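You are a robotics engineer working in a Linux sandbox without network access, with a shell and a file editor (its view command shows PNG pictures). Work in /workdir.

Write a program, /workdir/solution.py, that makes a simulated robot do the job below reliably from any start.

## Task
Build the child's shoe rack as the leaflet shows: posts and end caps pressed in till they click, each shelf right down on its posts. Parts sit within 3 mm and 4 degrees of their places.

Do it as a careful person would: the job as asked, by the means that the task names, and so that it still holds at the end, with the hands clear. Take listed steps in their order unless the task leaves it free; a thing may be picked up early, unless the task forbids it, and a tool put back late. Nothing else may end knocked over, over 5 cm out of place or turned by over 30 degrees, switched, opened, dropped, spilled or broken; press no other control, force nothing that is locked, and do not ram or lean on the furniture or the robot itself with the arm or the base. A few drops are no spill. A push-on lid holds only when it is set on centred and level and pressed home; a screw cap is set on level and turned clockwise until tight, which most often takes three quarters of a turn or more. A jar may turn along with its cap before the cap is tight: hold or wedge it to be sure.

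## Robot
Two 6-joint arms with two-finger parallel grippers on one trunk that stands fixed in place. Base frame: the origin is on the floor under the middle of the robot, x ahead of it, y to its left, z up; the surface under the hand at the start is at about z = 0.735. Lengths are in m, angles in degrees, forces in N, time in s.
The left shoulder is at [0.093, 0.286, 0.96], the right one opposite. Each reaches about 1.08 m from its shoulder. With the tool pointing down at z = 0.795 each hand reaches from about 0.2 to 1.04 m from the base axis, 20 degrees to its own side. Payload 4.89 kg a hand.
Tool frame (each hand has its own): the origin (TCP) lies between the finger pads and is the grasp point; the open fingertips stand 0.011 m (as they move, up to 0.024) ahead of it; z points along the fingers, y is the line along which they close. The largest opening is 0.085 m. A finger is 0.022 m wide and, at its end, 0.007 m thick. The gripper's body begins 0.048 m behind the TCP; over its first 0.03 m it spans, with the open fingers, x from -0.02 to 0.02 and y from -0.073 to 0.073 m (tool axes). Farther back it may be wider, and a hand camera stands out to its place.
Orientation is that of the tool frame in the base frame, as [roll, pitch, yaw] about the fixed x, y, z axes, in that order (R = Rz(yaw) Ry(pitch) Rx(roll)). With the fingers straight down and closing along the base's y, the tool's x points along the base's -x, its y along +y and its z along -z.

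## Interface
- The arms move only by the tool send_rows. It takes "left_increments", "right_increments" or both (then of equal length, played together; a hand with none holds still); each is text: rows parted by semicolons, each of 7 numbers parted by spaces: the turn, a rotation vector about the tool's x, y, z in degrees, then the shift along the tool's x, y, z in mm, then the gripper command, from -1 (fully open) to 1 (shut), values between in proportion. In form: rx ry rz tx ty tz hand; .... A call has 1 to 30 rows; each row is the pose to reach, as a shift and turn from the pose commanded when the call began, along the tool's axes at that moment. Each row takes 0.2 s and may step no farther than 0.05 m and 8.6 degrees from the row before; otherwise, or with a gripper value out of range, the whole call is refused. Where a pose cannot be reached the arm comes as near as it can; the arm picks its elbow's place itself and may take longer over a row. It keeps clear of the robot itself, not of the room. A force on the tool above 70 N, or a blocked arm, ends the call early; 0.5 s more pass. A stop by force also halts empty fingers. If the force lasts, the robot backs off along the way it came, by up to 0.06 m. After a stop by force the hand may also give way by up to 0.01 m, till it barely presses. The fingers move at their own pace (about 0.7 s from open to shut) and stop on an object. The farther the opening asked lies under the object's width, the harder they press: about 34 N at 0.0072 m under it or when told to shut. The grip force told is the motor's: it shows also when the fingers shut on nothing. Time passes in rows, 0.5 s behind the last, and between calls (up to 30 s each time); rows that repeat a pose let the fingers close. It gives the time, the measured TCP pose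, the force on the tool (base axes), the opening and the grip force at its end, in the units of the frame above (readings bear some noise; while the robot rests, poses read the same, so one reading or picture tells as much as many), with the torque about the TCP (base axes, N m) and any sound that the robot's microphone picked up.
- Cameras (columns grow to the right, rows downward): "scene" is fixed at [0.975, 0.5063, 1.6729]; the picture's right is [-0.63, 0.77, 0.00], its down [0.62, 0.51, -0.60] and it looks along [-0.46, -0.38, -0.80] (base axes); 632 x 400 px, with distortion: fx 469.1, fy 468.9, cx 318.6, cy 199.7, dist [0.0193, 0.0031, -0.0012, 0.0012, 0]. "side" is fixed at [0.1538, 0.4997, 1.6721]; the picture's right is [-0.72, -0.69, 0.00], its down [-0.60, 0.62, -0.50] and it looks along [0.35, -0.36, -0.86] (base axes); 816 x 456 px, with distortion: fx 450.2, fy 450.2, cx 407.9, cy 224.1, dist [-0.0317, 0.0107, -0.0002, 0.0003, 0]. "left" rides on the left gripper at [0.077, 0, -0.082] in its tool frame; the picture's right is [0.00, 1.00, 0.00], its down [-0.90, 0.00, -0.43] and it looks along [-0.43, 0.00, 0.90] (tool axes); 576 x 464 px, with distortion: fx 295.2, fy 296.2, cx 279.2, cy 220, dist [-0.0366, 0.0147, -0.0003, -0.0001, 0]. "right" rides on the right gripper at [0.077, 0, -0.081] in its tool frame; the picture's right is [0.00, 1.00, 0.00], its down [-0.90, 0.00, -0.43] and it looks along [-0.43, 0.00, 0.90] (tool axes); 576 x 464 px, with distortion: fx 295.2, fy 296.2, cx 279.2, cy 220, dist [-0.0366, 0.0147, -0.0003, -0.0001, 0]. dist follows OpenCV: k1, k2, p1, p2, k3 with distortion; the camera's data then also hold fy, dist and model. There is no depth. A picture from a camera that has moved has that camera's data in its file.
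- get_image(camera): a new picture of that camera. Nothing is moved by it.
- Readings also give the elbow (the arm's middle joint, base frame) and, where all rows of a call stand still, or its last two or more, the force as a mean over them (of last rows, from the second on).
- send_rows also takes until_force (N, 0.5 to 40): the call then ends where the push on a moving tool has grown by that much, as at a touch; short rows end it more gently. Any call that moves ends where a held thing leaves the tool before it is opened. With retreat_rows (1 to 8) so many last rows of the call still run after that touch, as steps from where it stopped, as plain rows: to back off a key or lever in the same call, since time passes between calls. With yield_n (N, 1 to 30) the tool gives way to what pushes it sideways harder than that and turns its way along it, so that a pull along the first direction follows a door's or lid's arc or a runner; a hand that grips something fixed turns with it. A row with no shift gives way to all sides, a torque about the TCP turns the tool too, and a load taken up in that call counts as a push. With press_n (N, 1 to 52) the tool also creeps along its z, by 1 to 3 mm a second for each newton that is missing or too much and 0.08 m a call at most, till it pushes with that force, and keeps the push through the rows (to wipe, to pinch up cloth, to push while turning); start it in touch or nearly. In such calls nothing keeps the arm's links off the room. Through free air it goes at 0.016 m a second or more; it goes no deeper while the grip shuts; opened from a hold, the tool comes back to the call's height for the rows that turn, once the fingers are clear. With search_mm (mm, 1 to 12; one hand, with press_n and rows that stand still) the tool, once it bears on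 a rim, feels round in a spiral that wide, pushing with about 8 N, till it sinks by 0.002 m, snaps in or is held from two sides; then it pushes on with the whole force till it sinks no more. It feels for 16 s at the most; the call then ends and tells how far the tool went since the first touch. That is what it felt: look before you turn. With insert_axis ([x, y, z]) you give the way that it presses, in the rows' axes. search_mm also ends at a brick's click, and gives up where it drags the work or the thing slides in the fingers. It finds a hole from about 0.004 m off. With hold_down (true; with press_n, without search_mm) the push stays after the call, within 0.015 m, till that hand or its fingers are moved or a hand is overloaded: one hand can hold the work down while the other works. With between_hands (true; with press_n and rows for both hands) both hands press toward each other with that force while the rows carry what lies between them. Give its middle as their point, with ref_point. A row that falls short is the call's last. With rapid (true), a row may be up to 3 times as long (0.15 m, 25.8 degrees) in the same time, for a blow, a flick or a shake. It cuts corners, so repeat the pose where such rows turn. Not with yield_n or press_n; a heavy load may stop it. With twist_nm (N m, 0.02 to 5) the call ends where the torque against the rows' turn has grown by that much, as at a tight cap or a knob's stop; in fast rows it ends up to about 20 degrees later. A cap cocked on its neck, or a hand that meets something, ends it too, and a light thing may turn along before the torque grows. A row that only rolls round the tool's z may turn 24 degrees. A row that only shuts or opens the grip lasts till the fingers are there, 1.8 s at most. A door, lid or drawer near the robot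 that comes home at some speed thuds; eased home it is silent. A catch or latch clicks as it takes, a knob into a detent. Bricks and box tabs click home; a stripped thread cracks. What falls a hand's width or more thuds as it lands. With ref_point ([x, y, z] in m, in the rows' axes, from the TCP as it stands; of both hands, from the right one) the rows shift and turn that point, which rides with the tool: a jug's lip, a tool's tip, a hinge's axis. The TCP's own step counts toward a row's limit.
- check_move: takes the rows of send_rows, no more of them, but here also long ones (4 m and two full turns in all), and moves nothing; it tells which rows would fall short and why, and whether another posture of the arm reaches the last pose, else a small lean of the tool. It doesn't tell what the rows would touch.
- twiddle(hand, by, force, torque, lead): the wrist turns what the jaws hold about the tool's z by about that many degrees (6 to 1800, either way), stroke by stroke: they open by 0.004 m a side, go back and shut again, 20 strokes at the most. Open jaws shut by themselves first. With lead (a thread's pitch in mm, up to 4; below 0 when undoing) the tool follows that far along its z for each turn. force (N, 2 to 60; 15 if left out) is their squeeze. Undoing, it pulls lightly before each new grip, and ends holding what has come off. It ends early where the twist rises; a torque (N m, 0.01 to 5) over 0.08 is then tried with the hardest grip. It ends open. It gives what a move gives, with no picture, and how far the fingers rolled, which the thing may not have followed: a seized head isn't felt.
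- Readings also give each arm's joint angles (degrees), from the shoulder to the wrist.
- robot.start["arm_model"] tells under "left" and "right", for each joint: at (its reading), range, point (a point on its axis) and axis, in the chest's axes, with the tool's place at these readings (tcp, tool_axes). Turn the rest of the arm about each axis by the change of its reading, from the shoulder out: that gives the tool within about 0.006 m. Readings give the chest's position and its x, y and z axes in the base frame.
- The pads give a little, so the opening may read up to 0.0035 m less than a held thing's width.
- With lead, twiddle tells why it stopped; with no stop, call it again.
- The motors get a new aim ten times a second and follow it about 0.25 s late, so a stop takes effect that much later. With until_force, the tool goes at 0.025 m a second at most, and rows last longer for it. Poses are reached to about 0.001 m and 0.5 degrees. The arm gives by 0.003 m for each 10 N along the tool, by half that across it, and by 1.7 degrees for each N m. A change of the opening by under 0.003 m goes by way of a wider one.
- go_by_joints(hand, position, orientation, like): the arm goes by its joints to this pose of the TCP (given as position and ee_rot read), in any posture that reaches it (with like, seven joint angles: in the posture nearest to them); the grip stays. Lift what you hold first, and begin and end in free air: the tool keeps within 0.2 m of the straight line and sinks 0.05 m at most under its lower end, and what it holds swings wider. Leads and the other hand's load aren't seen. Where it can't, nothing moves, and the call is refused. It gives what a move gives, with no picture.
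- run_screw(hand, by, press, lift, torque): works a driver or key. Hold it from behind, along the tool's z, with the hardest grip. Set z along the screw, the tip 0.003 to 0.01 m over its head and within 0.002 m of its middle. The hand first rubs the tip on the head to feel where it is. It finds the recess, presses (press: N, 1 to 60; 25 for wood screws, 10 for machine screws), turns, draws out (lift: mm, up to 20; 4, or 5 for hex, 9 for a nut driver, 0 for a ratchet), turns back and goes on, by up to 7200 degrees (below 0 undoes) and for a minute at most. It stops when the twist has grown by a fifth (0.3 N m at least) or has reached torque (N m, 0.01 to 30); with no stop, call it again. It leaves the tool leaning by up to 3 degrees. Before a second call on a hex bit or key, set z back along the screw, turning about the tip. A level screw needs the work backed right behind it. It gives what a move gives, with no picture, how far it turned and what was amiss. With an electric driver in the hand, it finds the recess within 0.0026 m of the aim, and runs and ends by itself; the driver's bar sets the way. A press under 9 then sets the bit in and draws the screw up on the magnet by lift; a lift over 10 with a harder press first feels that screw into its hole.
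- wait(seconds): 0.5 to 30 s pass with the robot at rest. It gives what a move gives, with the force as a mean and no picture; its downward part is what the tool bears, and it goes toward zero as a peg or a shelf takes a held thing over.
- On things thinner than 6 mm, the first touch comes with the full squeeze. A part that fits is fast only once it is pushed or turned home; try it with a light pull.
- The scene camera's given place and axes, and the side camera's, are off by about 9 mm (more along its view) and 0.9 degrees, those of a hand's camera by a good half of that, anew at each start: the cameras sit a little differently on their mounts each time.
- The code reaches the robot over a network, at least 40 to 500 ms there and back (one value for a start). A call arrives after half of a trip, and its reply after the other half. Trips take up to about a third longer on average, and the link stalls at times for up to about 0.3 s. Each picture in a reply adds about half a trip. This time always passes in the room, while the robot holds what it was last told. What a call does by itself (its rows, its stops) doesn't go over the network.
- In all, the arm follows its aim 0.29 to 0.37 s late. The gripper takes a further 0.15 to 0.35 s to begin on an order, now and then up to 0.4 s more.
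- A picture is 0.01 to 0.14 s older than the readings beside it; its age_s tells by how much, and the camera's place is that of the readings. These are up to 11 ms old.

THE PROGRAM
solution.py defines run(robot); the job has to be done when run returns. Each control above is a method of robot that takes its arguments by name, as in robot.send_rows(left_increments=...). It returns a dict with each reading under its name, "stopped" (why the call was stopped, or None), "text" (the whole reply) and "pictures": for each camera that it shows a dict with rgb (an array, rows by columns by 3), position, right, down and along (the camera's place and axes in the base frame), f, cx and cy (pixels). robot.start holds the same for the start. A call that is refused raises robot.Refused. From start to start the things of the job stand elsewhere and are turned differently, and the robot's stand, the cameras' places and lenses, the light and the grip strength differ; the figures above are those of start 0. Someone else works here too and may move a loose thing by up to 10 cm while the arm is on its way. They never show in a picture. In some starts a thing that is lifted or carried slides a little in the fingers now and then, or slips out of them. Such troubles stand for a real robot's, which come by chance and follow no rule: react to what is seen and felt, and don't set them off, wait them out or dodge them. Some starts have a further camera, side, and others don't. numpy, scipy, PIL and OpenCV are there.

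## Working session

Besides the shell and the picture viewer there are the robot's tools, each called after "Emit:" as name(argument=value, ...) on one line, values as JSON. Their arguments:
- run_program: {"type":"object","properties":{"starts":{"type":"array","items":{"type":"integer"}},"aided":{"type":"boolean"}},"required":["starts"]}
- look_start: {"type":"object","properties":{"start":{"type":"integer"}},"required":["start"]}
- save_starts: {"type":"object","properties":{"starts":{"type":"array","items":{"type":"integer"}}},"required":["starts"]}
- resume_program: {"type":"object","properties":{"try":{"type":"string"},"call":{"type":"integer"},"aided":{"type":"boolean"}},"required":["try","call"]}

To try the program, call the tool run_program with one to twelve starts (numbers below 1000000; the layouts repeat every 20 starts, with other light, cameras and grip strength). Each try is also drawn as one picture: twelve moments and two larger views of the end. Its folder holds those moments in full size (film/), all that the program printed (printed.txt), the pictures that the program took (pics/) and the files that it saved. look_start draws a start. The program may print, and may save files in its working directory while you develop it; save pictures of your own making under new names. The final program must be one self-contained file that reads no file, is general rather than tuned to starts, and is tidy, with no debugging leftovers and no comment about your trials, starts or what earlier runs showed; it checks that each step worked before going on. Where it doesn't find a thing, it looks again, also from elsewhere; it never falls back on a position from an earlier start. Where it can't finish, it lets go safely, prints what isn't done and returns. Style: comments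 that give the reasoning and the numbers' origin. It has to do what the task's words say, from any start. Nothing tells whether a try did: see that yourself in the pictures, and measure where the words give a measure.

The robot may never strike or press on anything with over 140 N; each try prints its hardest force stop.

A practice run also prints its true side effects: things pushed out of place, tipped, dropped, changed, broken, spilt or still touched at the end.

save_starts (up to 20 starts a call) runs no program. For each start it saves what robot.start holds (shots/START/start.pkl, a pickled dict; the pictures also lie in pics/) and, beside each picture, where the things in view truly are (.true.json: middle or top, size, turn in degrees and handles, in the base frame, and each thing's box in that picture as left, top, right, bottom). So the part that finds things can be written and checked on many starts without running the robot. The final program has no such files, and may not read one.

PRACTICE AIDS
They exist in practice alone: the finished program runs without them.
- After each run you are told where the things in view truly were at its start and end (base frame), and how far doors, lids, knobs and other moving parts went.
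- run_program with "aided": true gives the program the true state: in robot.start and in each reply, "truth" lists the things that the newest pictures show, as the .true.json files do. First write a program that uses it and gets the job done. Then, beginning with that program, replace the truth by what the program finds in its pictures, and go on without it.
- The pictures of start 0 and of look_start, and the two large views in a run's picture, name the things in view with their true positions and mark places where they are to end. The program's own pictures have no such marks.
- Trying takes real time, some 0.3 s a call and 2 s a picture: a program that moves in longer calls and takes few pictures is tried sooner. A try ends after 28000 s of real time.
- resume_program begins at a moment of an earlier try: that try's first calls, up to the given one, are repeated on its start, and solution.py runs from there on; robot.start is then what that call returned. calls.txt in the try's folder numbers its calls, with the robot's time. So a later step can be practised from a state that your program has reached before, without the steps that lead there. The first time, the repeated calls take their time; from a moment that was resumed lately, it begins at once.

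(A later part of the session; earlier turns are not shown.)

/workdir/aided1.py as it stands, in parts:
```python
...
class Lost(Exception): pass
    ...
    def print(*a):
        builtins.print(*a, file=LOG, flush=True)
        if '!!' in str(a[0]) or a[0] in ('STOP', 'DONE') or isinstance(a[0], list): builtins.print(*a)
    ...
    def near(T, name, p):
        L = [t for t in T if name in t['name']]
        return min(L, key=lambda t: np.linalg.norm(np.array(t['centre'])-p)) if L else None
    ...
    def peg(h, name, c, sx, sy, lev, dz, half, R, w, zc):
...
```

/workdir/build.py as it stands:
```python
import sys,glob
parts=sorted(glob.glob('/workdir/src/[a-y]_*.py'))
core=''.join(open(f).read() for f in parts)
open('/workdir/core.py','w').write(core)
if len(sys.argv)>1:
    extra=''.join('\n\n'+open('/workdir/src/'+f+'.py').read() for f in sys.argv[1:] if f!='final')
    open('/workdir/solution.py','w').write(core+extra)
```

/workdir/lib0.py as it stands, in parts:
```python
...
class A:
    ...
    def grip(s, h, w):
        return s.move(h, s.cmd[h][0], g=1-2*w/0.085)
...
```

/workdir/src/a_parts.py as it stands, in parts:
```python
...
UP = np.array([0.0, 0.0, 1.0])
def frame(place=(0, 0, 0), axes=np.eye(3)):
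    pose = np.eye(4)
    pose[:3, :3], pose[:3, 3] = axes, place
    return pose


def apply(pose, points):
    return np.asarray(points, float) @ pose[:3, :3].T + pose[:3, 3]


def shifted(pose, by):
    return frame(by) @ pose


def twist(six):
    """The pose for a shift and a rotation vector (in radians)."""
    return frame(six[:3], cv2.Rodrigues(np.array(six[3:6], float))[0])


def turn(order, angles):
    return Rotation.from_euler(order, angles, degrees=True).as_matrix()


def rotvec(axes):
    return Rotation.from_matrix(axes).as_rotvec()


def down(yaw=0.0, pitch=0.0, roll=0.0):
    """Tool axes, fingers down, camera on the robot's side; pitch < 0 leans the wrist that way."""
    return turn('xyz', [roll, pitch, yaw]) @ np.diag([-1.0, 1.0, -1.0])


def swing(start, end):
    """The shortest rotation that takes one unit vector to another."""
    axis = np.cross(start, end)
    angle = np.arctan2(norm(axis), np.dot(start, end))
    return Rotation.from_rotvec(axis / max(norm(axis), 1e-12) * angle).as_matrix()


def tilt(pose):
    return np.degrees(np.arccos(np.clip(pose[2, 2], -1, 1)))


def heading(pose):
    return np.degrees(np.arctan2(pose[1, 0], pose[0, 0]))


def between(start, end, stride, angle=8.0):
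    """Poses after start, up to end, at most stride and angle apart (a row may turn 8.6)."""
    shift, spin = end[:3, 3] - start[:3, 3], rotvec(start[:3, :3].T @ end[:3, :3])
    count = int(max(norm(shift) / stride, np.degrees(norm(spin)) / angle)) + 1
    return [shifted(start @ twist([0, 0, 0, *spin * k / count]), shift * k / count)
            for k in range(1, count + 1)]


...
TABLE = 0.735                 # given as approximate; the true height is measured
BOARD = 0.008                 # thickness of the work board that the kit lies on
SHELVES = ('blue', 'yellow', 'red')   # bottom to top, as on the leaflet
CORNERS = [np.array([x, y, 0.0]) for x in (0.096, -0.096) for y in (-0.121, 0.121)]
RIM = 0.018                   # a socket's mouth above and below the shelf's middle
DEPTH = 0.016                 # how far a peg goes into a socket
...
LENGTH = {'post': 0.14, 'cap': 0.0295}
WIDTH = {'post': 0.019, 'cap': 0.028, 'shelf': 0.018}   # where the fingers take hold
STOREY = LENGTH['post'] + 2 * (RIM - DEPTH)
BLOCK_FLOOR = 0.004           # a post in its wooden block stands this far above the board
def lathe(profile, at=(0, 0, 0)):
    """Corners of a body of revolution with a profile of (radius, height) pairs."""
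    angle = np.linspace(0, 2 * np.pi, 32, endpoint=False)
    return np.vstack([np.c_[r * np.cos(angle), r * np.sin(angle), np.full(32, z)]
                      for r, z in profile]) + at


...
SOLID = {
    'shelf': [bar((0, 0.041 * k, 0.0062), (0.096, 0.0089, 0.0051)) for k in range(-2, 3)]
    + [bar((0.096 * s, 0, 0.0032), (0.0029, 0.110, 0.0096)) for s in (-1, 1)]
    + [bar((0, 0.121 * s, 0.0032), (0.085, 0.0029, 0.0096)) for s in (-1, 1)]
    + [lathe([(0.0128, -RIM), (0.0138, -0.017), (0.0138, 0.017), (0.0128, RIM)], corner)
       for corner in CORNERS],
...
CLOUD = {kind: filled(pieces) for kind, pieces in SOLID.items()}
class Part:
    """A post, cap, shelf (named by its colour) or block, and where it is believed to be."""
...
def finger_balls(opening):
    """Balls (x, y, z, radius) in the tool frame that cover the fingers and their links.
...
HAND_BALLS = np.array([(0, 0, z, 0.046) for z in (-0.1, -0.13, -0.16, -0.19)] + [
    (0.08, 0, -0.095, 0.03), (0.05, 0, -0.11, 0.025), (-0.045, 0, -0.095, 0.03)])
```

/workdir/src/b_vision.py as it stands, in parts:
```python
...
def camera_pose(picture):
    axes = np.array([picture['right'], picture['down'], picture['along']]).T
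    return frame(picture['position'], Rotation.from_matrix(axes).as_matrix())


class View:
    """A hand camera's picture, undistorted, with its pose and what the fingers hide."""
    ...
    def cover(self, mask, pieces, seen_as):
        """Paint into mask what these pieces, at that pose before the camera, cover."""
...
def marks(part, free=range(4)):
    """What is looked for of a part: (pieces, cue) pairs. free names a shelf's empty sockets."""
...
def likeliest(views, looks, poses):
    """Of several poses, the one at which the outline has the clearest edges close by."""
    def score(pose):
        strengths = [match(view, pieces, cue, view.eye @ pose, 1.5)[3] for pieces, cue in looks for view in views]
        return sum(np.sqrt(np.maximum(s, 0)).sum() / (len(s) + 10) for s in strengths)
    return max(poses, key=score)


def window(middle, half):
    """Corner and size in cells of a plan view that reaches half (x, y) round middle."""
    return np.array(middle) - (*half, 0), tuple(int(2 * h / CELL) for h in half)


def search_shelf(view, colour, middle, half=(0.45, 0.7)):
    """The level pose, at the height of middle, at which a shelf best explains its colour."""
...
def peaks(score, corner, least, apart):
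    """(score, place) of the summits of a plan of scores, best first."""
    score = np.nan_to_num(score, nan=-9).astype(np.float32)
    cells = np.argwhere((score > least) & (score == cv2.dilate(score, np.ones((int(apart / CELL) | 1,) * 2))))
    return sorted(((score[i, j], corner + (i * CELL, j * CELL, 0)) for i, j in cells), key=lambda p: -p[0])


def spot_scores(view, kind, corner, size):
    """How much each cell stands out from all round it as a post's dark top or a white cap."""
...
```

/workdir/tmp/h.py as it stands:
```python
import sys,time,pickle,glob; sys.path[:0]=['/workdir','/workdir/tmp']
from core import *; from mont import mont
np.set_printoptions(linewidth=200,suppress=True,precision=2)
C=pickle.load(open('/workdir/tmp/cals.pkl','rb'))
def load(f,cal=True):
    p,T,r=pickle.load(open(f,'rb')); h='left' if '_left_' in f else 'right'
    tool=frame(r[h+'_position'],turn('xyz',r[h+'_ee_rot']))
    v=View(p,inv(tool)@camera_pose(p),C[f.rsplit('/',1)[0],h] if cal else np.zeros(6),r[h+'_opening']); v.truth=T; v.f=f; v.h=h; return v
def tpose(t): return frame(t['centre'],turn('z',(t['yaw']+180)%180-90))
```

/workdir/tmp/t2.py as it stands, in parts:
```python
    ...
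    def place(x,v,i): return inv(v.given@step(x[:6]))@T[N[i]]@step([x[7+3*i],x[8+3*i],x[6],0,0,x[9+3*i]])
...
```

View /workdir/tmp/a.png

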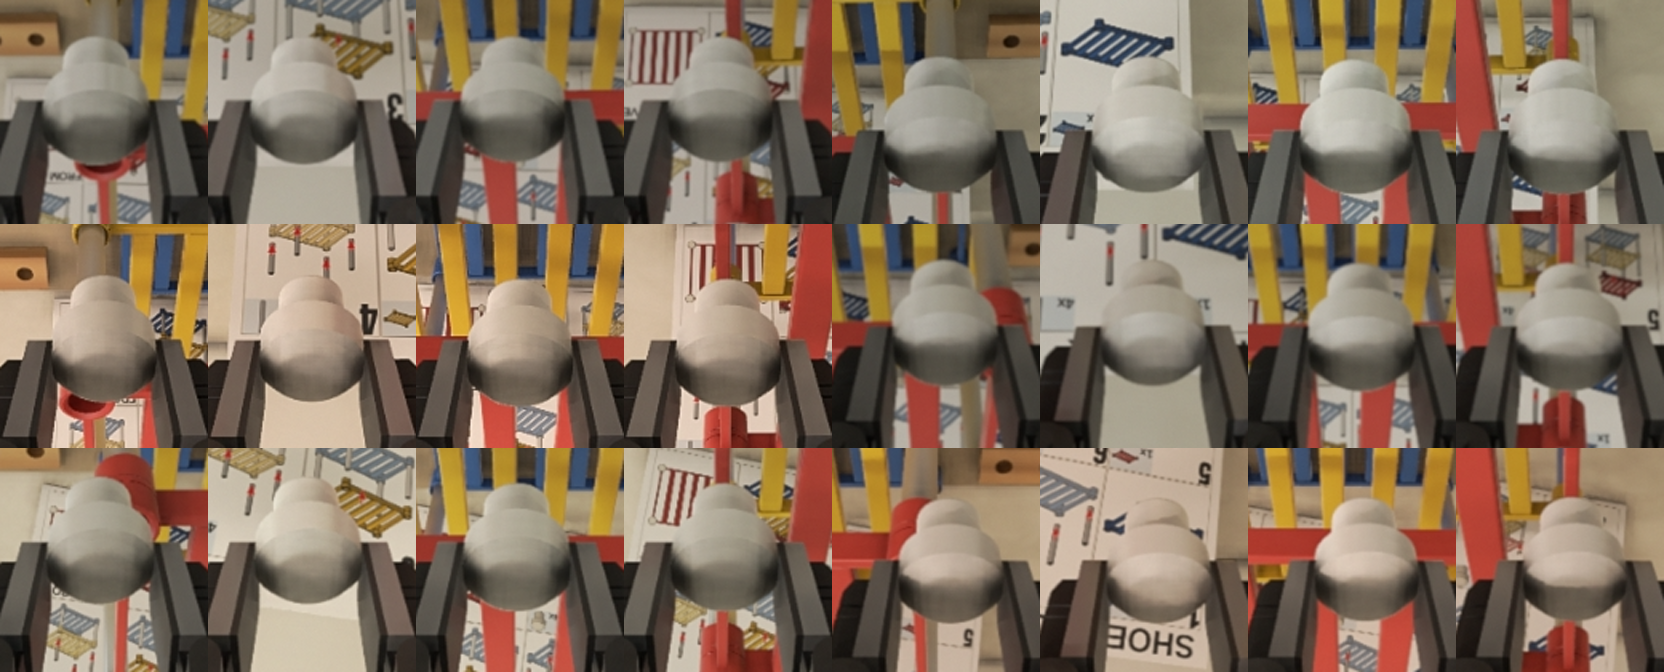

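```bash
cd /workdir && cat > src/c_motion.py <<'E'


# ------------------------------------------------------------------ moving

OPEN = 0.085
SLOW = 0.003    # m a row (0.015 m/s) where a touch is expected
CARRY = 0.02    # m a row (0.1 m/s) with a part in the fingers
WRIST = 0.242   # from the TCP back to where the last two joints' axes cross


class Trouble(Exception):
    """A step did not work; the text says what was seen or felt."""


class Dropped(Trouble):
    """The part is no longer in the fingers."""


class Arm:
    """One arm with its camera, and the part (load) that it holds at the pose grip."""

    def __init__(self, robot, name):
        self.robot, self.name, self.side = robot, name, 1 if name == 'left' else -1
        self.width, self.load, self.grip, self.sounds = OPEN, None, None, ''
        self.read(robot.start)
        self.model = {key: np.array(value, float) for key, value in robot.start['arm_model'][name].items()}
        self.chest = frame(robot.start['chest position'], np.array(robot.start['chest axes']).T)
        self.tool_at_start = inv(self.chest) @ self.pose
        self.mount = inv(self.pose) @ camera_pose(robot.start['pictures'][name])
        self.camera_error = np.zeros(6)

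    def read(self, reply):
        self.pose = frame(reply[self.name + '_position'], turn('xyz', reply[self.name + '_ee_rot']))
        self.joints = np.array(reply[self.name + '_joint angles'], float)
        self.opening = reply[self.name + '_opening']
        self.sounds += str(reply.get('heard') or '')
        if self.load and self.opening < WIDTH[self.load.kind] / 2:
            name, self.load = self.load.name, None
            raise Dropped(f'the {name} has left the fingers')

    def look(self):
        reply = self.robot.get_image(camera=self.name)
        self.sounds += str(reply.get('heard') or '')
        view = View(reply['pictures'][self.name], self.mount, self.camera_error, self.opening)
        self.pose = view.tool   # newer and finer than the last reading
        return view

    def rows(self, poses):
        """Rows from the measured pose: the commanded one isn't told, and the two drift apart."""
        steps = [inv(self.pose) @ pose for pose in poses]
        return {self.name + '_increments': '; '.join(
            ' '.join('%.3f' % number for number in
                     (*np.degrees(rotvec(step[:3, :3])), *step[:3, 3] * 1000, 1 - 2 * self.width / OPEN))
            for step in steps)}

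    def move(self, *goals, stride=0.04, **guard):
        """Go through the goals in straight lines; False if the robot stopped on the way."""
        poses = [pose for start, end in zip((self.pose, *goals), goals) for pose in between(start, end, stride)]
        for first in range(0, len(poses), 30):
            reply = self.robot.send_rows(**self.rows(poses[first:first + 30]), **guard)
            self.read(reply)
            if reply['stopped']:
                return False
        return True

    def rise(self, by, stride=CARRY):
        self.move(shifted(self.pose, UP * by), stride=stride)

    def set_fingers(self, width):
        self.width = width
        self.move(self.pose)

    def settle(self, goal, points=((0, 0, 0),), within=0.0006):
        """Bring these points of the tool frame to where goal has them.

        A move ends a millimetre and half a degree off, so what is left is asked for again.
        """
        for attempt in range(6):
            miss = apply(goal, points) - apply(self.pose, points)
            if norm(miss[:, :2], axis=1).max() < within and abs(miss[:, 2].mean()) < 0.0015:
                return
            with_turn = attempt == 0 or (len(points) > 1 and attempt < 3)
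            self.move(goal if with_turn else shifted(self.pose, 0.8 * miss.mean(0)), stride=CARRY / 2)

    def links(self, joints):
        """For each joint, the pose that takes the arm's model to where that link now is."""
        poses = [self.chest]
        for angle, axis, point in zip(np.radians(joints - self.model['at']), self.model['axis'], self.model['point']):
            poses.append(poses[-1] @ frame(point) @ twist([0, 0, 0, *axis * angle]) @ frame(-point))
        return np.array(poses[1:])

    def joint_points(self, links):
        return np.einsum('kij,kj->ki', links[:, :3, :3], self.model['point']) + links[:, :3, 3]

    def solve(self, goal, joints):
        """Joint angles for a pose, in the posture of the given ones; None if out of reach."""
        for _ in range(30):
            links = self.links(joints)
            tool = links[-1] @ self.tool_at_start
            miss = np.r_[goal[:3, 3] - tool[:3, 3], rotvec(goal[:3, :3] @ tool[:3, :3].T)]
            if norm(miss) < 0.002:
                low, high = self.model['range'].T
                spare = 6 * (high > low)   # degrees kept from the ends of each range
                return joints if np.all((joints >= low + spare) & (joints <= high - spare)) else None
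            axes = np.einsum('kij,kj->ki', links[:, :3, :3], self.model['axis'])
            slopes = np.c_[np.cross(axes, tool[:3, 3] - self.joint_points(links)), axes]
            change = slopes @ np.linalg.solve(slopes.T @ slopes + 1e-4 * np.eye(6), miss)
            joints = joints + np.degrees(change) * min(1, 0.3 / abs(change).max())
        return None

    def body_balls(self, pose, joints):
        """Balls that cover the forearm, the wrist's housings and the hand without its fingers."""
        elbow, first, second = self.joint_points(self.links(joints))[3:6]
        wrist = apply(pose, (0, 0, -WRIST))
        return np.vstack([np.c_[np.linspace(elbow, first, 6), np.full(6, 0.06)],
                          np.c_[[second, (first + second) / 2, (second + wrist) / 2, wrist], np.full(4, 0.065)],
                          np.c_[apply(pose, HAND_BALLS[:, :3]), HAND_BALLS[:, 3]]])


# The workplace, in the layout's frame: on the table, under the middle of the bottom
# shelf's place, x away from the robot.
BOARD_AREA = np.array([(-0.23, -0.45), (0.12, 0.45)])
TABLE_EDGE = -0.25
WALL = 0.594                  # on the left


def from_leaflet(points):
    """Distance from a wedge that holds the leaflet's stand, which leans back and may be turned."""
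    x, y, z = np.transpose(points)
    return np.max([(0.135 + 0.45 * z - x) / 1.1, abs(y + 0.03) - 0.25, z - 0.275], 0)


def on_board(points):
    return np.all((points[..., :2] > BOARD_AREA[0]) & (points[..., :2] < BOARD_AREA[1]), -1)


class Room:
    """All that an arm must keep clear of: workplace, parts and the other arm."""

    def __init__(self, layout, parts, other_arm):
        self.to_layout = inv(layout)
        self.tree = cKDTree(np.vstack([np.zeros((1, 3))] + [apply(part.pose, CLOUD[part.kind]) for part in parts]),
                            balanced_tree=False)
        self.other = other_arm.body_balls(other_arm.pose, other_arm.joints)

    def gap(self, points, radii=0.0):
        """The least room, up to some centimetres, between these balls and anything else."""
        local = apply(self.to_layout, points)
        other = norm(points[:, None] - self.other[:, :3], axis=2) - self.other[:, 3] - 0.03
        return np.min(np.min([local[:, 2] - BOARD * on_board(local), WALL - local[:, 1], from_leaflet(local),
                              self.tree.query(points, distance_upper_bound=np.max(radii) + 0.06)[0],
                              other.min(1)], 0) - radii)

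    def allows(self, arm, poses, margin, width, load=None, joints=None):
        """The joint angles at the last pose if all can be reached with margin to spare, else None.

        load: points in the tool frame that are carried along.
        """
        fingers, joints = finger_balls(width), arm.joints if joints is None else joints
        for pose in poses:
            if self.gap(apply(pose, fingers[:, :3]), fingers[:, 3]) < margin:
                return None
            if load is not None and self.gap(apply(pose, load)) < margin:
                return None
        for pose in poses:
            joints = arm.solve(pose, joints)
            if joints is None:
                return None
            body = arm.body_balls(pose, joints)
            if self.gap(body[:, :3], body[:, 3]) < margin:
                return None
        return joints

    def route(self, arm, goal, width):
        """Corners of the lowest clear way to goal: up as far as needed, across, and down."""
        load = None
        if arm.load:
            cloud = CLOUD[arm.load.kind]
            load = apply(arm.grip, cloud[::max(1, len(cloud) // 500)])
        lowest = min(arm.pose[2, 3], goal[2, 3])
        for height in np.arange(lowest, max(lowest + 0.01, TABLE + 0.56), 0.02):
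            up, over = [shifted(pose, UP * max(0, height - pose[2, 3])) for pose in (arm.pose, goal)]
            joints = self.allows(arm, [up] + between(up, over, 0.025), 0.015, width, load)
            if joints is not None and self.allows(arm, between(over, goal, 0.02), 0.0, width, load, joints) is not None:
                return [corner for corner, end in ((up, arm.pose), (over, goal)) if corner[2, 3] > end[2, 3]] + [goal]
        return None
E
cat > src/d_task.py <<'E'


# ------------------------------------------------------------------ the job

# The point of each part that the fingers take, and how far before the TCP it then lies.
# A post is held 0.015 under its top, so that the finger links pass over its neighbours;
# a cap by the very tips, which must not reach below its head; a shelf by its middle slat.
HOLD = {'post': (0.125, 0.0), 'cap': (0.0205, 0.02), 'shelf': (0.0062, 0.006)}
APPROACH_WIDTH = {'post': 0.036, 'cap': 0.04, 'shelf': 0.029}
LOOK_WIDTH = 0.03             # nearly shut fingers hide the least of a picture
STANDOFF = 0.05               # height over the grasp from which a part is looked at
# How a held part may have moved since the last look, along and about the tool's axes.
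# The pads centre it in y; it slides along z and pivots about y.
PLAY = {'post': (0.001, 0.001, 0.003, 0.3, 1.5, 0.001),
        'cap': (0.001, 0.001, 0.002, 0.1, 0.2, 0.001),
        'shelf': (0.002, 0.001, 0.004, 1, 1, 1)}
LEVEL_SHELF = (0.01, 0.01, 0.001, 0.05, 0.05, 3)
# A mouth takes in what is aimed within 0.002. After a miss the aim is measured anew and then
# varied, first along the tool's x: there the camera's slanting view is the least sure.
AIMS = [(0, 0), (0, 0), (0.0017, 0), (-0.0017, 0), (0, 0.0017), (0, -0.0017), (0.0034, 0), (-0.0034, 0)]


def hold_pose(part, axes):
    height, ahead = HOLD[part.kind]
    return frame(apply(part.pose, UP * height) - axes[:, 2] * ahead, axes)


def moved(before, after, kind):
    """How far the part's outermost points lie apart in two poses."""
    points = CORNERS if kind == 'shelf' else [UP * 0, UP * LENGTH[kind]]
    return norm(apply(before, points) - apply(after, points), axis=1).max()


class Builder:
    """Knows where the parts lie and what has been built, and does the steps."""

    def __init__(self, robot):
        self.robot = robot
        self.arms = {1: Arm(robot, 'left'), -1: Arm(robot, 'right')}
        self.arm = self.arms[1]               # the one at work; the other waits aside
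        self.layout = frame((0.55, 0, TABLE))  # only a place to look from, until the kit is seen
        self.rack = None                      # pose of the bottom shelf
        self.level = 0                        # index of the top shelf so far
        self.fitted = set()                   # (level, corner) of the pegs that are home
        self.loose, self.blocks = [], []

    # ---- what stands where

    def shelf_at(self, level):
        return Part(SHELVES[level], shifted(self.rack, UP * STOREY * level))

    def peg_at(self, level, corner):
        foot = apply(self.shelf_at(level).pose, CORNERS[corner] + UP * (RIM - DEPTH))
        return Part('post' if level < 2 else 'cap', frame(foot))

    def empty_sockets(self):
        return [corner for corner in range(4) if (self.level, corner) not in self.fitted]

    def built(self):
        if self.rack is None:
            return []
        return [self.shelf_at(k) for k in range(self.level + 1)] + [self.peg_at(*key) for key in self.fitted]

    def room(self, without=None):
        parts = [part for part in self.built() + self.loose + self.blocks if part not in (without, self.arm.load)]
        return Room(self.layout, parts, self.arms[-self.arm.side])

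    def side_of(self, point):
        return 1 if apply(inv(self.layout), point)[1] > 0 else -1

    # ---- getting about

    def travel(self, goal, width=None):
        """Take the working hand to goal by a clear way; False if there is none."""
        arm = self.arm
        corners = self.room().route(arm, goal, arm.opening if arm.load else max(width, arm.opening))
        if corners is None:
            return False
        if not arm.load:
            arm.width = width
        arm.move(*corners, stride=CARRY if arm.load else 0.04)
        if norm(arm.pose[:3, 3] - goal[:3, 3]) > 0.012:
            raise Trouble('the hand was stopped on its way')
        return True

    def park(self):
        """Beside the board's end, above the finished rack, and short of the wall."""
        for x in (-0.1, -0.05, 0.0):
            if self.travel(frame(apply(self.layout, (x, 0.36 * self.arm.side, 0.45)), down()), LOOK_WIDTH):
                return

    def use(self, side):
        if side != self.arm.side:
            self.park()
            self.arm = self.arms[side]

    def look_at(self, point, distance, axes):
        """A view with point in its middle, or None if the hand cannot go there."""
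        camera = axes @ self.arm.mount[:3]
        goal = frame(point - camera[:, 2] * distance - camera[:, 3], axes)
        return self.arm.look() if self.travel(goal, LOOK_WIDTH) else None

    def look_down_at(self, point, distance):
        """The camera leans 25 degrees, so at a pitch of 25 it looks straight down."""
        for farther, pitch in itertools.product((0, 0.1, 0.2), (25, 10, 40)):
            view = self.look_at(point, distance + farther, down(0, pitch))
            if view:
                return view
        raise Trouble('no place to look from')

    # ---- finding things

    def locate_shelf(self, view, shelf, free=range(4), least=0.5):
        """Measure a level shelf; if it isn't where it was, search round about."""
        pose, share = fit([view], marks(shelf, free), shelf.pose, LEVEL_SHELF)
        if share < 0.8:   # a fit one slat off still explains half of the outline
            guess = search_shelf(view, shelf.name, shelf.middle, (0.3, 0.3))
            other = fit([view], marks(shelf, free), guess, LEVEL_SHELF)
            if other[1] > share + 0.05:
                pose, share = other
        if share < least:
            raise Trouble(f'the {shelf.name} shelf is not clearly seen')
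        shelf.pose = frame(pose[:3, 3], turn('z', heading(pose)))

    def locate_rack(self, view):
        top = self.shelf_at(self.level)
        self.locate_shelf(view, top, self.empty_sockets(), 0.4)
        self.rack = shifted(top.pose, -UP * STOREY * self.level)

    def find_shelves(self):
        """Find the three shelves on the board; the bottom one stays where it is."""
        for x, y in ((0, 0), (0, 0.2), (0, -0.2), (0.15, 0), (-0.12, 0), (0, 0)):
            view = self.look_down_at(apply(self.layout, (x, y, 0)), 0.58)
            middle = np.array([*view.place[:2], TABLE + BOARD + RIM])
            found = [fit([view], marks(Part(name, None)), search_shelf(view, name, middle),
                         (0.01, 0.01, 0.01, 0.05, 0.05, 3), reaches=(7, 5, 3, 2)) for name in SHELVES]
            if found[0][1] > 0.5:
                self.rack = found[0][0]
                self.layout = frame(self.rack[:3, 3] - UP * (RIM + BOARD), turn('z', heading(self.rack)))
            if min(share for _, share in found) > 0.5:
                self.loose = [Part(name, pose) for name, (pose, _) in zip(SHELVES[1:], found[1:])]
                return
        raise Trouble('the three shelves were not found')

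    def calibrate(self):
        """Measure how this hand's camera sits on its mount, and how high the shelves lie.

        It is off by some 5 mm and half a degree, and a socket needs 2 mm. Only the true
        mounting lets the shelves lie still between views with the hand turned and tipped.
        """
        arm = self.arm
        for _ in range(3):
            views = [self.look_at(apply(self.layout, (x, y * arm.side, 0.03)), 0.37, down(yaw, pitch))
                     for x, y, yaw, pitch in ((-0.03, 0.2, 0, 35), (0, 0.1, 60 * arm.side, 5), (0, 0, 0, -8),
                                              (0, 0, -60 * arm.side, 5), (0, 0, 0, 25))]
            views = [view for view in views if view]
            shelves = [self.shelf_at(0)] + [part for part in self.loose if part.kind == 'shelf']
            pairs = list(itertools.product(views, range(len(shelves))))

            def shelf_pose(x, k):
                return shelves[k].pose @ twist([*x[7 + 3 * k:9 + 3 * k], x[6], 0, 0, x[9 + 3 * k]])

            sights = [(view, pieces, cue, lambda x, view=view, k=k: inv(view.told @ twist(x[:6])) @ shelf_pose(x, k))
                      for view, k in pairs for pieces, cue in marks(shelves[k])]
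            spread = [0.005] * 3 + [0.01] * 3 + [0.01] + [0.01, 0.01, 0.03] * len(shelves)
            x, tally = track(sights, spread, (15, 11, 8, 5, 3, 2))
            hits, visible = tally[::2].T
            if len(views) >= 4 and np.all((hits > 0.5 * visible) | (visible < 150)):
                arm.camera_error = x[:6]
                for k, shelf in enumerate(shelves):
                    shelf.pose = shelf_pose(x, k)
                self.rack = shelves[0].pose
                self.layout[2, 3] = self.rack[2, 3] - RIM - BOARD
                return
            self.find_shelves()   # one of them has been moved meanwhile
        raise Trouble(f'the {arm.name} camera could not be calibrated')

    def survey(self):
        """Two views from above of the working hand's half of the board."""
        return [self.look_down_at(apply(self.layout, (x, y * self.arm.side, 0)), 0.52)
                for x, y in ((-0.04, 0.08), (0.03, 0.27))]

    def find_upright(self, views, kind, floors):
        """Pegs that stand at one of these heights: spots that two views show in the same place."""
        height = LENGTH['post'] if kind == 'post' else 0.023
        spots, found = [], []
        for floor in floors:
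            corner, size = window(apply(self.layout, (0, 0, floor + height)), (0.4, 0.7))
            scores = np.nan_to_num([spot_scores(view, kind, corner, size) for view in views])
            spots += peaks(np.sort(scores, 0)[-2], corner, 0.25, 0.02)
        for _, spot in sorted(spots, key=lambda spot: -spot[0])[:30]:
            part = Part(kind, frame(spot - UP * height))
            local = apply(inv(self.layout), part.pose[:3, 3])
            if local[0] < TABLE_EDGE or from_leaflet(local) < 0 or any(
                    norm(part.middle - other.middle) < 0.02 for other in found + self.built()):
                continue
            part.pose, share = fit(views, marks(part)[:1], part.pose, (0.003, 0.003, 0.002, 0.01, 0.01, 0.01), reaches=(3, 2))
            if share > 0.55:
                found.append(part)
        return found

    def take_stock(self):
        """Calibrate both cameras and find every part of the kit."""
        for arm in self.arms.values():   # above the leaflet before any move sideways
            arm.rise(max(0, TABLE + 0.42 - arm.pose[2, 3]), 0.04)
        self.arm = self.arms[-1]
        self.use(1)
        self.find_shelves()
        views = []
        for side in (1, -1):
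            self.use(side)
            self.calibrate()
            views += self.survey()
        posts = self.find_upright(views, 'post', [BOARD + BLOCK_FLOOR])[:8]
        self.loose += posts + self.find_upright(views, 'cap', [BOARD])[:4]
        for side in (1, -1):   # each row of posts stands in a block
            feet = np.array([post.pose[:3, 3] for post in posts if self.side_of(post.middle) == side])
            if len(feet) > 1:
                row = feet[feet[:, 1].argmax()] - feet[feet[:, 1].argmin()]
                self.blocks.append(Part('block', frame(feet.mean(0) - UP * BLOCK_FLOOR, swing((0, 1, 0), row / norm(row)))))

    def locate(self, view, part):
        """Measure a loose part from close by, wherever within 0.12 it now is."""
        if part.kind == 'shelf':
            return self.locate_shelf(view, part)
        height = LENGTH['post'] if part.kind == 'post' else 0.023
        corner, size = window(apply(part.pose, UP * height), (0.14, 0.14))
        others = [other.middle for other in self.loose + self.built() if other is not part]
        guesses = [shifted(part.pose, spot - apply(part.pose, UP * height))
                   for _, spot in peaks(spot_scores(view, part.kind, corner, size), corner, 0.2, 0.02)]
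        guesses = [guess for guess in guesses if norm(Part(part.kind, guess).middle - others, axis=1).min() > 0.015]
        for guess in sorted(guesses, key=lambda guess: moved(guess, part.pose, part.kind))[:3] + [part.pose]:
            pose, share = fit([view], marks(part)[:1], guess, (0.004, 0.004, 0.0005, 0.01, 0.01, 0.01))
            if share > 0.65:
                part.pose = pose
                return
        raise Trouble(f'the {part.name} is not where it was')

    def inspect(self):
        """Look at the part in the fingers, which may have slid or pivoted, and update grip.

        Gives the view, with what the part covers marked as hidden.
        """
        arm, part = self.arm, self.arm.load
        view = arm.look()
        looks = [(SOLID['cap'], 'any')] if part.kind == 'cap' else marks(part)
        pose = view.tool @ arm.grip
        pose = likeliest([view], looks, [shifted(pose, -UP * slide) for slide in np.arange(-0.005, 0.0165, 0.001)])
        if part.kind == 'post':
            pose = likeliest([view], looks, [view.tool @ twist([0, 0, 0, 0, angle, 0]) @ inv(view.tool) @ pose
                                             for angle in np.radians([0, -1, 1, -2, 2, -3, 3, -4, 4])])
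        part.pose, share = fit([view], looks, pose, PLAY[part.kind], view.tool, (4, 3, 2))
        if share < 0.4:
            raise Trouble(f'the {part.name} lies badly in the fingers')
        arm.grip = inv(view.tool) @ part.pose
        view.cover(view.hidden, SOLID[part.kind], view.eye @ part.pose)
        view.hidden = cv2.dilate(view.hidden, np.ones((5, 5)))
        return view

    # ---- handling

    def grasp_axes(self, part):
        """The least turned and tipped hand that can come straight down on an upright part."""
        if part.kind == 'shelf':
            choices = [down(heading(part.pose) + yaw) for yaw in (0, 180, -180)]
        else:   # next to the rack the wrist must lean away from it
            choices = [turn('z', bearing) @ turn('y', -lean) @ down(yaw - bearing)
                       for _, lean, bearing, yaw in sorted(
                           (lean * 3 + abs(yaw) + abs(bearing), lean, bearing, yaw)
                           for lean in (0, 15, 25, 35) for bearing in ((0, 50, -50, 90, -90) if lean else (0,))
                           for yaw in (0, 25, -25, 50, -50, 90, -90))]
        room = self.room(part)
        for margin in (0.006, 0.003, 0.0005):
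            for axes in choices:
                hold = hold_pose(part, axes)
                heights = (0, 0.015, 0.03, 0.05, 0.08, 0.12, 0.16, 0.2, 0.25, 0.3)
                if room.allows(self.arm, [shifted(hold, UP * h) for h in heights], margin if part.kind == 'cap' else margin / 2,
                               APPROACH_WIDTH[part.kind]) is not None:
                    return axes
        raise Trouble(f'there is no room to grasp the {part.name}')

    def pick(self, part):
        """Grasp a part once two looks in a row have shown it in the same place."""
        arm, width = self.arm, APPROACH_WIDTH[part.kind]
        for _ in range(6):
            axes, before = self.grasp_axes(part), part.pose
            if not self.travel(shifted(hold_pose(part, axes), UP * STANDOFF), width):
                raise Trouble(f'there is no clear way to the {part.name}')
            self.locate(arm.look(), part)
            if moved(before, part.pose, part.kind) > 0.004:
                continue
            before = part.pose
            if part.kind == 'shelf':
                axes = turn('z', (heading(part.pose) - heading(frame(axes=axes)) + 90) % 180 - 90) @ axes
            arm.settle(shifted(hold_pose(part, axes), UP * 0.04))
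            self.locate(arm.look(), part)
            if moved(before, part.pose, part.kind) < 0.002:
                break
        else:
            raise Trouble(f'the {part.name} does not lie still')
        hold = hold_pose(part, axes)
        arm.move(hold, stride=0.005, until_force=10)
        if arm.pose[2, 3] > hold[2, 3] + 0.003:
            raise Trouble(f'the fingers met something on their way to the {part.name}')
        arm.grip = inv(arm.pose) @ part.pose
        arm.set_fingers(0)
        if abs(arm.opening - WIDTH[part.kind]) > 0.003:
            raise Trouble(f'the fingers closed to {arm.opening:.3f} on the {part.name}')
        arm.load = part
        arm.grip[1, 3] -= apply(arm.grip, UP * HOLD[part.kind][0])[1]   # the pads have centred it
        arm.rise(0.03)
        self.inspect()

    def release(self):
        arm = self.arm
        kind, arm.load = arm.load.kind, None
        arm.set_fingers(APPROACH_WIDTH[kind])
        arm.rise(STANDOFF)

    def carrying_pose(self, seat):
        """The hand's pose that brings its load to seat; a peg may end turned about its axis."""
        arm = self.arm
        now = arm.pose @ arm.grip
        if arm.load.kind == 'shelf':
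            seat = seat @ frame(axes=turn('z', 180 * (now[:3, 0] @ seat[:3, 0] < 0)))
        else:
            seat = frame(seat[:3, 3], swing(now[:3, 2], UP) @ now[:3, :3])
        return seat @ inv(arm.grip)

    def push(self, home, forces):
        """Lower the hand toward the height home, and give how far above it the hand ends.

        A chamfer can stop a push that would go on, so it is repeated while it gains way.
        The fingers hold about 23 N along a post; the forces stay below that.
        """
        arm = self.arm
        arm.sounds = ''
        for count, force in enumerate(forces):
            before = arm.pose[2, 3]
            arm.move(shifted(arm.pose, UP * (home - 0.012 - before)), stride=SLOW, until_force=force)
            short = arm.pose[2, 3] - home
            if self.clicked() or (count and short > DEPTH / 2 and before - arm.pose[2, 3] < 0.001):
                break
        return short

    def clicked(self):
        return 'snap' in self.arm.sounds or 'click' in self.arm.sounds

    def insert(self, seat_now):
        """Bring the load over its seat (a function of the rack's pose) and push it in."""
        arm, part = self.arm, self.arm.load
        leading = apply(arm.grip, CORNERS if part.kind == 'shelf' else [UP * 0])
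        for aim in AIMS:
            # A peg waits 0.02 beyond its socket, so as not to hide it from the camera.
            hover = shifted(self.carrying_pose(seat_now()), UP * (DEPTH + 0.028))
            back = np.r_[hover[:2, 0], 0] / norm(hover[:2, 0])
            if not self.travel(shifted(hover, -0.02 * back * (part.kind != 'shelf'))):
                raise Trouble(f'there is no clear way for the {part.name}')
            self.locate_rack(self.inspect())
            offset = aim[0] * back + aim[1] * np.cross(UP, back)
            for _ in range(3):
                leading = apply(arm.grip, CORNERS if part.kind == 'shelf' else [UP * 0])
                home = shifted(self.carrying_pose(seat_now()), offset)
                arm.settle(shifted(home, UP * (DEPTH + 0.004)), leading, 0.001 if part.kind == 'shelf' else 0.0006)
                before = arm.grip
                self.inspect()
                if moved(before, arm.grip, part.kind) < 0.002:
                    break
            if self.push(self.carrying_pose(seat_now())[2, 3], (10, 13, 16, 19)) < DEPTH / 3 or self.clicked():
                return
            arm.rise(0.025)
            self.inspect()
        raise Trouble(f'the {part.name} does not go in')

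    def press(self, point, force):
        """Press with the shut fingertips on point; gives how far above it they stop."""
        arm = self.arm
        tip = frame(point + UP * 0.0244, down())
        if not self.travel(shifted(tip, UP * 0.022), 0):
            raise Trouble('there is no room to press')
        arm.settle(shifted(tip, UP * 0.015), within=0.0015)
        for _ in range(2):
            arm.move(shifted(arm.pose, -UP * 0.03), stride=SLOW, until_force=force)
            if self.clicked():
                break
        short = arm.pose[2, 3] - tip[2, 3]
        arm.rise(0.03)
        return short

    # ---- the steps

    def fit_peg(self):
        """Put a post or cap into the next empty socket: the working hand's side first, far before near."""
        kind = self.peg_at(self.level, 0).kind
        corner = min(self.empty_sockets(), key=lambda k: (CORNERS[k][1] * self.arm.side < 0, k))
        socket = self.peg_at(self.level, corner).middle
        pegs = [part for part in self.loose if part.kind == kind]
        if not pegs:
            raise Trouble(f'no loose {kind} is to be seen')
        part = min(pegs, key=lambda peg: abs(peg.middle[1] - socket[1] - 0.08 * self.side_of(socket)))
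        self.use(self.side_of(socket + part.middle - self.layout[:3, 3]))
        self.pick(part)
        self.insert(lambda: self.peg_at(self.level, corner).pose)
        self.loose.remove(part)
        self.fitted.add((self.level, corner))
        self.release()
        if not self.clicked():   # it is in, and a push from above can be harder than the grip allows
            short = self.press(apply(self.peg_at(self.level, corner).pose, UP * LENGTH[kind]), 30)
            if not self.clicked() and short > 0.002:
                raise Trouble(f'a {kind} stands {short * 1000:.0f} mm proud and has not clicked')

    def fit_shelf(self):
        """Put the next shelf on the four posts and see that it is right down."""
        part = next(part for part in self.loose if part.name == SHELVES[self.level + 1])
        self.use(self.side_of(part.middle))
        view = self.look_down_at(self.shelf_at(self.level + 1).middle, 0.26)
        self.locate_rack(view)
        # The shelf must meet the posts' tops, which may stand a little off their feet.
        tops = [lathe([(0.0078, DEPTH - RIM)], corner) for corner in CORNERS]
        seat = self.shelf_at(self.level + 1).pose
        offset = inv(seat) @ fit([view], [(tops, 'dark')], seat, (0.002, 0.002, 0.0003, 0.01, 0.01, 0.5), reaches=(4, 2))[0]
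        self.locate_shelf(self.look_down_at(part.middle, 0.3), part)
        self.pick(part)
        self.insert(lambda: self.shelf_at(self.level + 1).pose @ offset)
        self.loose.remove(part)
        self.level += 1
        self.release()
        for _ in range(3):
            seat = self.shelf_at(self.level)
            pose, share = fit([self.look_down_at(seat.middle, 0.22)], marks(seat), seat.pose, (0.003, 0.003, 0.005, 2, 2, 1))
            proud = apply(pose, CORNERS)[:, 2] - seat.middle[2]
            if share > 0.6 and proud.max() < 0.0025:
                return
            self.press(apply(pose, CORNERS[proud.argmax()] + UP * RIM), 25)
        raise Trouble(f'the {seat.name} shelf is not right down on its posts')

    def build(self):
        self.take_stock()
        while self.empty_sockets() or self.level < 2:
            if self.empty_sockets():
                self.fit_peg()
            else:
                self.fit_shelf()
        self.park()


def run(robot):
    builder = Builder(robot)
    try:
        builder.build()
        print('The shoe rack is built.')
    except (Trouble, robot.Refused) as trouble:
        print('Not done:', trouble)
E
sed -i 's/def between(start, end, stride, angle=8.0)/def between(start, end, stride, angle=7.5)/' src/a_parts.py
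cat > src/z_dev.py <<'E'
# ---- development hooks (not part of the final program)
import pickle, time, traceback, builtins
LOG = open('log.txt', 'w'); DEV = dict(t=0, n=0, pic=-1, truth=None, arm=None)
np.set_printoptions(linewidth=220, suppress=True, precision=1)
def log(*a): builtins.print('%6.1f #%d' % (DEV['t'], DEV['n']), *a, file=LOG, flush=True)
class Spy:
    def __init__(s, r): s.r = r; s.start = r.start; s.Refused = r.Refused
    def __getattr__(s, name):
        def f(**kw):
            r = getattr(s.r, name)(**kw); DEV['n'] += 1; DEV['t'] = r.get('time_s', DEV['t'])
            if r.get('truth'): DEV['truth'] = r['truth']
            if name == 'check_move': log('   check', r['text'][:300])
            elif r.get('stopped') or r.get('heard'):
                h = 'left' if 'left_increments' in kw else 'right'
                log('   ', h[0], (np.array(r.get(h + '_position', [0])) * 1e3), r.get(h + '_force'), r.get(h + '_opening'), kw.get('until_force'), (r.get('stopped') or '')[:14 if 'until_force' in kw else 160], r.get('heard') or '')
            if name == 'get_image':
                a = DEV['b'].arms[1 if kw['camera'] == 'left' else -1]; DEV['pic'] += 1; p = dict(r['pictures'][kw['camera']])
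                p['rgb'] = cv2.imencode('.webp', p['rgb'], [cv2.IMWRITE_WEBP_QUALITY, 101])[1] if False else None
                pickle.dump(dict(pic=p, mount=a.mount, error=a.camera_error, opening=a.opening, truth=r.get('truth'), n=DEV['n'], hand=a.name), open('v%03d.pkl' % DEV['pic'], 'wb'))
            return r
        return f
def versus(part):
    if not DEV['truth'] or part is None: return ''
    L = [t for t in DEV['truth'] if {'post': 'steel'}.get(part.name, part.name) in t['name']]
    if not L: return ''
    t = min(L, key=lambda t: norm(part.middle - t['centre'])); return 'vs truth %s tilt %d' % ((part.middle - t['centre']) * 1e3, t['tilt'])
def say(p): return '%s %s yaw %.1f tilt %.1f %s' % (p.name, p.middle * 1e3, heading(p.pose), tilt(p.pose), versus(p))
_fit = fit
def fit(*a, **k):
    r = _fit(*a, **k); DEV['share'] = r[1]; return r
_track = track
def track(s, spread, reaches):
    r = _track(s, spread, reaches)
    if len(spread) > 6: log('cal', r[0][:3] * 1e3, np.degrees(r[0][3:6]) * 10, 'z %.1f' % (r[0][6] * 1e3), [(round(h / v, 2)) for h, v in r[1][::2].tolist() if v >= 150])
    return r
def wrap(cls, name, before=None, after=None):
    if not hasattr(cls, name): return
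    f = getattr(cls, name)
    def g(self, *a, **k):
        s = before(self, *a) if before else None; t = time.process_time()
        try: r = f(self, *a, **k)
        except Trouble as e:
            if not hasattr(e, 'told'): e.told = 1; log('!! %s: %s (pic %d, share %.2f)' % (name, e, DEV['pic'], DEV.get('share', 0))); DEV.setdefault('notes', []).append('%d:%s' % (DEV['n'], e))
            raise
        if after: after(self, s, r, *a)
        return r
    setattr(cls, name, g)
def save(b, tag):
    log('==', tag, 'level', b.level, len(b.fitted))
    pickle.dump(({k: v for k, v in b.__dict__.items() if k not in ('robot', 'arms', 'arm')}, b.arm.side, {s: {k: v for k, v in a.__dict__.items() if k != 'robot'} for s, a in b.arms.items()}) and dump(b), open('s%03d.pkl' % DEV['n'], 'wb'))
def plain(v):
    if isinstance(v, Part): return ('PART', v.name, v.pose)
    return [plain(x) for x in v] if isinstance(v, list) else v
def unplain(v):
    if isinstance(v, tuple) and len(v) and isinstance(v[0], str) and v[0] == 'PART': return Part(v[1], v[2])
    return [unplain(x) for x in v] if isinstance(v, list) else v
def dump(b): return ({k: plain(v) for k, v in b.__dict__.items() if k not in ('robot', 'arms', 'arm')}, b.arm.side, {s: {k: plain(v) for k, v in a.__dict__.items() if k != 'robot'} for s, a in b.arms.items()})
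_init = Builder.__init__
def init(self, robot): DEV['b'] = self; _init(self, robot)
Builder.__init__ = init
for n in ('fit_peg', 'fit_shelf', 'recover', 'stand_up'): wrap(Builder, n, lambda b, *a, n=n: save(b, n))
wrap(Builder, 'take_stock', after=lambda b, s, r, *a: [log('  ', say(p)) for p in b.built() + b.loose + b.blocks])
wrap(Builder, 'search', after=lambda b, s, r, *a: [log('  ', say(p)) for p in b.loose])
wrap(Builder, 'locate', after=lambda b, s, r, v, p: log('  locate p%d %.2f' % (DEV['pic'], DEV['share']), say(p)))
wrap(Builder, 'locate_rack', lambda b, v: b.rack, lambda b, s, r, v: log('  rack p%d %.2f d' % (DEV['pic'], DEV['share']), (b.rack - s)[:3, 3] * 1e3, say(b.shelf_at(b.level))))
wrap(Builder, 'inspect', lambda b: b.arm.grip, lambda b, s, r: log('  held p%d %.2f d' % (DEV['pic'], DEV['share']), (b.arm.grip - s)[:3, 3] * 1e3, say(b.arm.load), 'SLID' * int(abs(b.arm.grip - s)[2, 3] > .002)))
wrap(Builder, 'grasp_axes', after=lambda b, s, r, *a: log('  axes', Rotation.from_matrix(r @ np.diag([-1., 1, -1])).as_euler('xyz', degrees=True)))
wrap(Builder, 'push', after=lambda b, s, r, *a: log('  push short %.1f' % (r * 1e3), b.arm.sounds, 'MISS' * int(r > DEPTH / 3)))
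wrap(Builder, 'press', after=lambda b, s, r, *a: log('  PRESS short %.1f' % (r * 1e3), b.arm.sounds))
wrap(Arm, 'settle', lambda a, *r: DEV['n'], lambda a, s, r, goal, pts=((0, 0, 0),), *x: log('  settle', DEV['n'] - s, 'miss %.1f' % (norm((apply(goal, pts) - apply(a.pose, pts))[:, :2], axis=1).max() * 1e3)))
for n in ('pick', 'insert', 'travel', 'calibrate', 'find_shelves'): wrap(Builder, n)
_run = run
def run(robot):
    t = time.process_time()
    try: _run(Spy(robot))
    except Exception: log(traceback.format_exc()); builtins.print(traceback.format_exc()[-400:])
    log('end cpu %.0f' % (time.process_time() - t)); builtins.print(*DEV.get('notes', [])[:6], sep='; ')
E
python3 build.py z_dev && python3 -c "import solution" && rm -f log.txt; ls runs/012_start16/pics | sed -n 5,14p
```

```text
000_scene.json
000_scene.png
000_side.json
000_side.png
006_right.json
006_right.png
008_right.json
008_right.png
011_right.json
011_right.png
```

Emit:
run_program(starts=[0], aided=true)

```text
start 0: the program ran to its end; ended at 6 s after 3 calls; force stops 0; side effects: none; picture: runs/013_start0/film.png
truly, at the start (base frame, m): blue rack shelf middle [0.602, 0.092, 0.761], turned -90.0 degrees; yellow rack shelf middle [0.497, 0.395, 0.761], turned -90.0 degrees; red rack shelf middle [0.497, -0.211, 0.761], turned -90.0 degrees; steel post middle [0.675, 0.455, 0.817], turned -90.0 degrees; steel post middle [0.675, 0.403, 0.817], turned -90.0 degrees; steel post middle [0.675, 0.351, 0.817], turned -90.0 degrees; steel post middle [0.675, 0.299, 0.817], turned -90.0 degrees; steel post middle [0.675, -0.115, 0.817], turned -90.0 degrees; steel post middle [0.675, -0.167, 0.817], turned -90.0 degrees; steel post middle [0.675, -0.219, 0.817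], turned -90.0 degrees; steel post middle [0.675, -0.271, 0.817], turned -90.0 degrees; end cap middle [0.447, 0.216, 0.758], turned -47.0 degrees; end cap middle [0.427, 0.122, 0.758], turned -90.0 degrees; end cap middle [0.427, 0.062, 0.758], turned -90.0 degrees; end cap middle [0.427, 0.002, 0.758], turned -90.0 degrees; post block middle [0.675, -0.193, 0.754], turned -90.0 degrees
truly, at the end (base frame, m): blue rack shelf middle [0.602, 0.092, 0.761], turned -90.0 degrees; yellow rack shelf middle [0.497, 0.395, 0.761], turned -90.0 degrees; red rack shelf middle [0.497, -0.211, 0.761], turned -90.0 degrees; steel post middle [0.675, 0.455, 0.817], turned -90.0 degrees; steel post middle [0.675, 0.403, 0.817], turned -90.0 degrees; steel post middle [0.675, 0.351, 0.817], turned -90.0 degrees; steel post middle [0.675, 0.299, 0.817], turned -90.0 degrees; steel post middle [0.675, -0.115, 0.817], turned -90.0 degrees; steel post middle [0.675, -0.167, 0.817], turned -90.0 degrees; steel post middle [0.675, -0.219, 0.817], turned -90.0 degrees; steel post middle [0.675, -0.271, 0.817], turned -90.0 degrees; end cap middle [0.447, 0.216, 0.758], turned -47.0 degrees; end cap middle [0.427, 0.122, 0.758], turned -90.0 degrees; end cap middle [0.427, 0.062, 0.758], turned -90.0 degrees; end cap middle [0.427, 0.002, 0.758], turned -90.0 degrees; post block middle [0.675, 0.377, 0.754], turned -90.0 degrees
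Not done: no place to look from
3:no place to look from
```

```bash
cd /workdir && cat > tmp/fake.py <<'E'
from h import *
class Fake:
    class Refused(Exception): pass
    def __init__(s,k):
        s.start=pickle.load(open(f'/workdir/shots/{k}/start.pkl','rb')); s.r=dict(s.start); s.A={h:Arm(s,h) for h in('left','right')}
    def send_rows(s,**kw):
        h='left' if 'left_increments' in kw else 'right'; a=s.A[h]; T0=a.pose
        for row in kw[h+'_increments'].split(';'):
            v=np.array(row.split(),float); a.pose=T0@twist([*v[3:6]/1e3,*np.radians(v[:3])]); q=a.solve(a.pose,a.joints)
            if q is None: print('unreachable',a.pose[:3,3])
            else: a.joints=q
        s.r.update({h+'_position':a.pose[:3,3],h+'_ee_rot':Rotation.from_matrix(a.pose[:3,:3]).as_euler('xyz',degrees=True),h+'_joint angles':a.joints,h+'_opening':(1-v[6])/2*.085,'stopped':None}); return s.r
def why(b,pose,w=.03):
    R=b.room(); a=b.arm; q=a.solve(pose,a.joints); print(pose[:3,3],'q',q)
    if q is not None: print(np.array([R.gap(x[None,:3],x[3]) for x in a.body_balls(pose,q)]))
E
cat > tmp/t8.py <<'E'
from fake import *
b=Builder(Fake(0))
for arm in b.arms.values(): arm.rise(max(0, TABLE + 0.42 - arm.pose[2, 3]), 0.04)
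b.arm=b.arms[-1]; why(b,b.arm.pose); t=time.time(); b.use(1); print(time.time()-t,b.arms[-1].pose[:3,3]); why(b,b.arm.pose); print(b.arm.body_balls(b.arm.pose,b.arm.joints)); why(b,frame((.55,0,1.2),down(0,25)))
E
python3 tmp/t8.py
```

```text
[ 0.65 -0.15  1.16] q [12.4  20.18  0.   64.22 84.4  90.   12.4 ]
[0.56 0.57 0.5  0.44 0.37 0.33 0.32 0.32 0.32 0.32 0.2  0.23 0.26 0.29 0.28 0.27 0.21]
0.02364516258239746 [ 0.45 -0.36  1.19]
[0.64 0.42 1.16] q [-13.87   9.36   0.    78.06  87.43  90.   -13.87]
[0.1  0.09 0.07 0.05 0.03 0.01 0.13 0.07 0.12 0.1  0.12 0.12 0.12 0.12 0.14 0.14 0.14]
[[0.13 0.43 1.38 0.06]
 [0.2  0.45 1.38 0.06]
 [0.28 0.47 1.39 0.06]
 [0.36 0.49 1.39 0.06]
 [0.43 0.5  1.39 0.06]
 [0.51 0.52 1.4  0.06]
 [0.54 0.4  1.4  0.07]
 [0.52 0.46 1.4  0.07]
 [0.59 0.41 1.4  0.07]
 [0.64 0.42 1.4  0.07]
 [0.64 0.42 1.26 0.05]
 [0.64 0.42 1.29 0.05]
 [0.64 0.42 1.31 0.05]
 [0.64 0.42 1.34 0.05]
 [0.56 0.42 1.25 0.03]
 [0.59 0.42 1.27 0.03]
 [0.68 0.42 1.25 0.03]]
[0.55 0.   1.2 ] q [24.7  38.88  0.   25.83 41.76 79.83 22.63]
[0.23 0.26 0.29 0.32 0.35 0.38 0.26 0.32 0.25 0.25 0.27 0.27 0.26 0.27 0.26 0.27 0.24]
```

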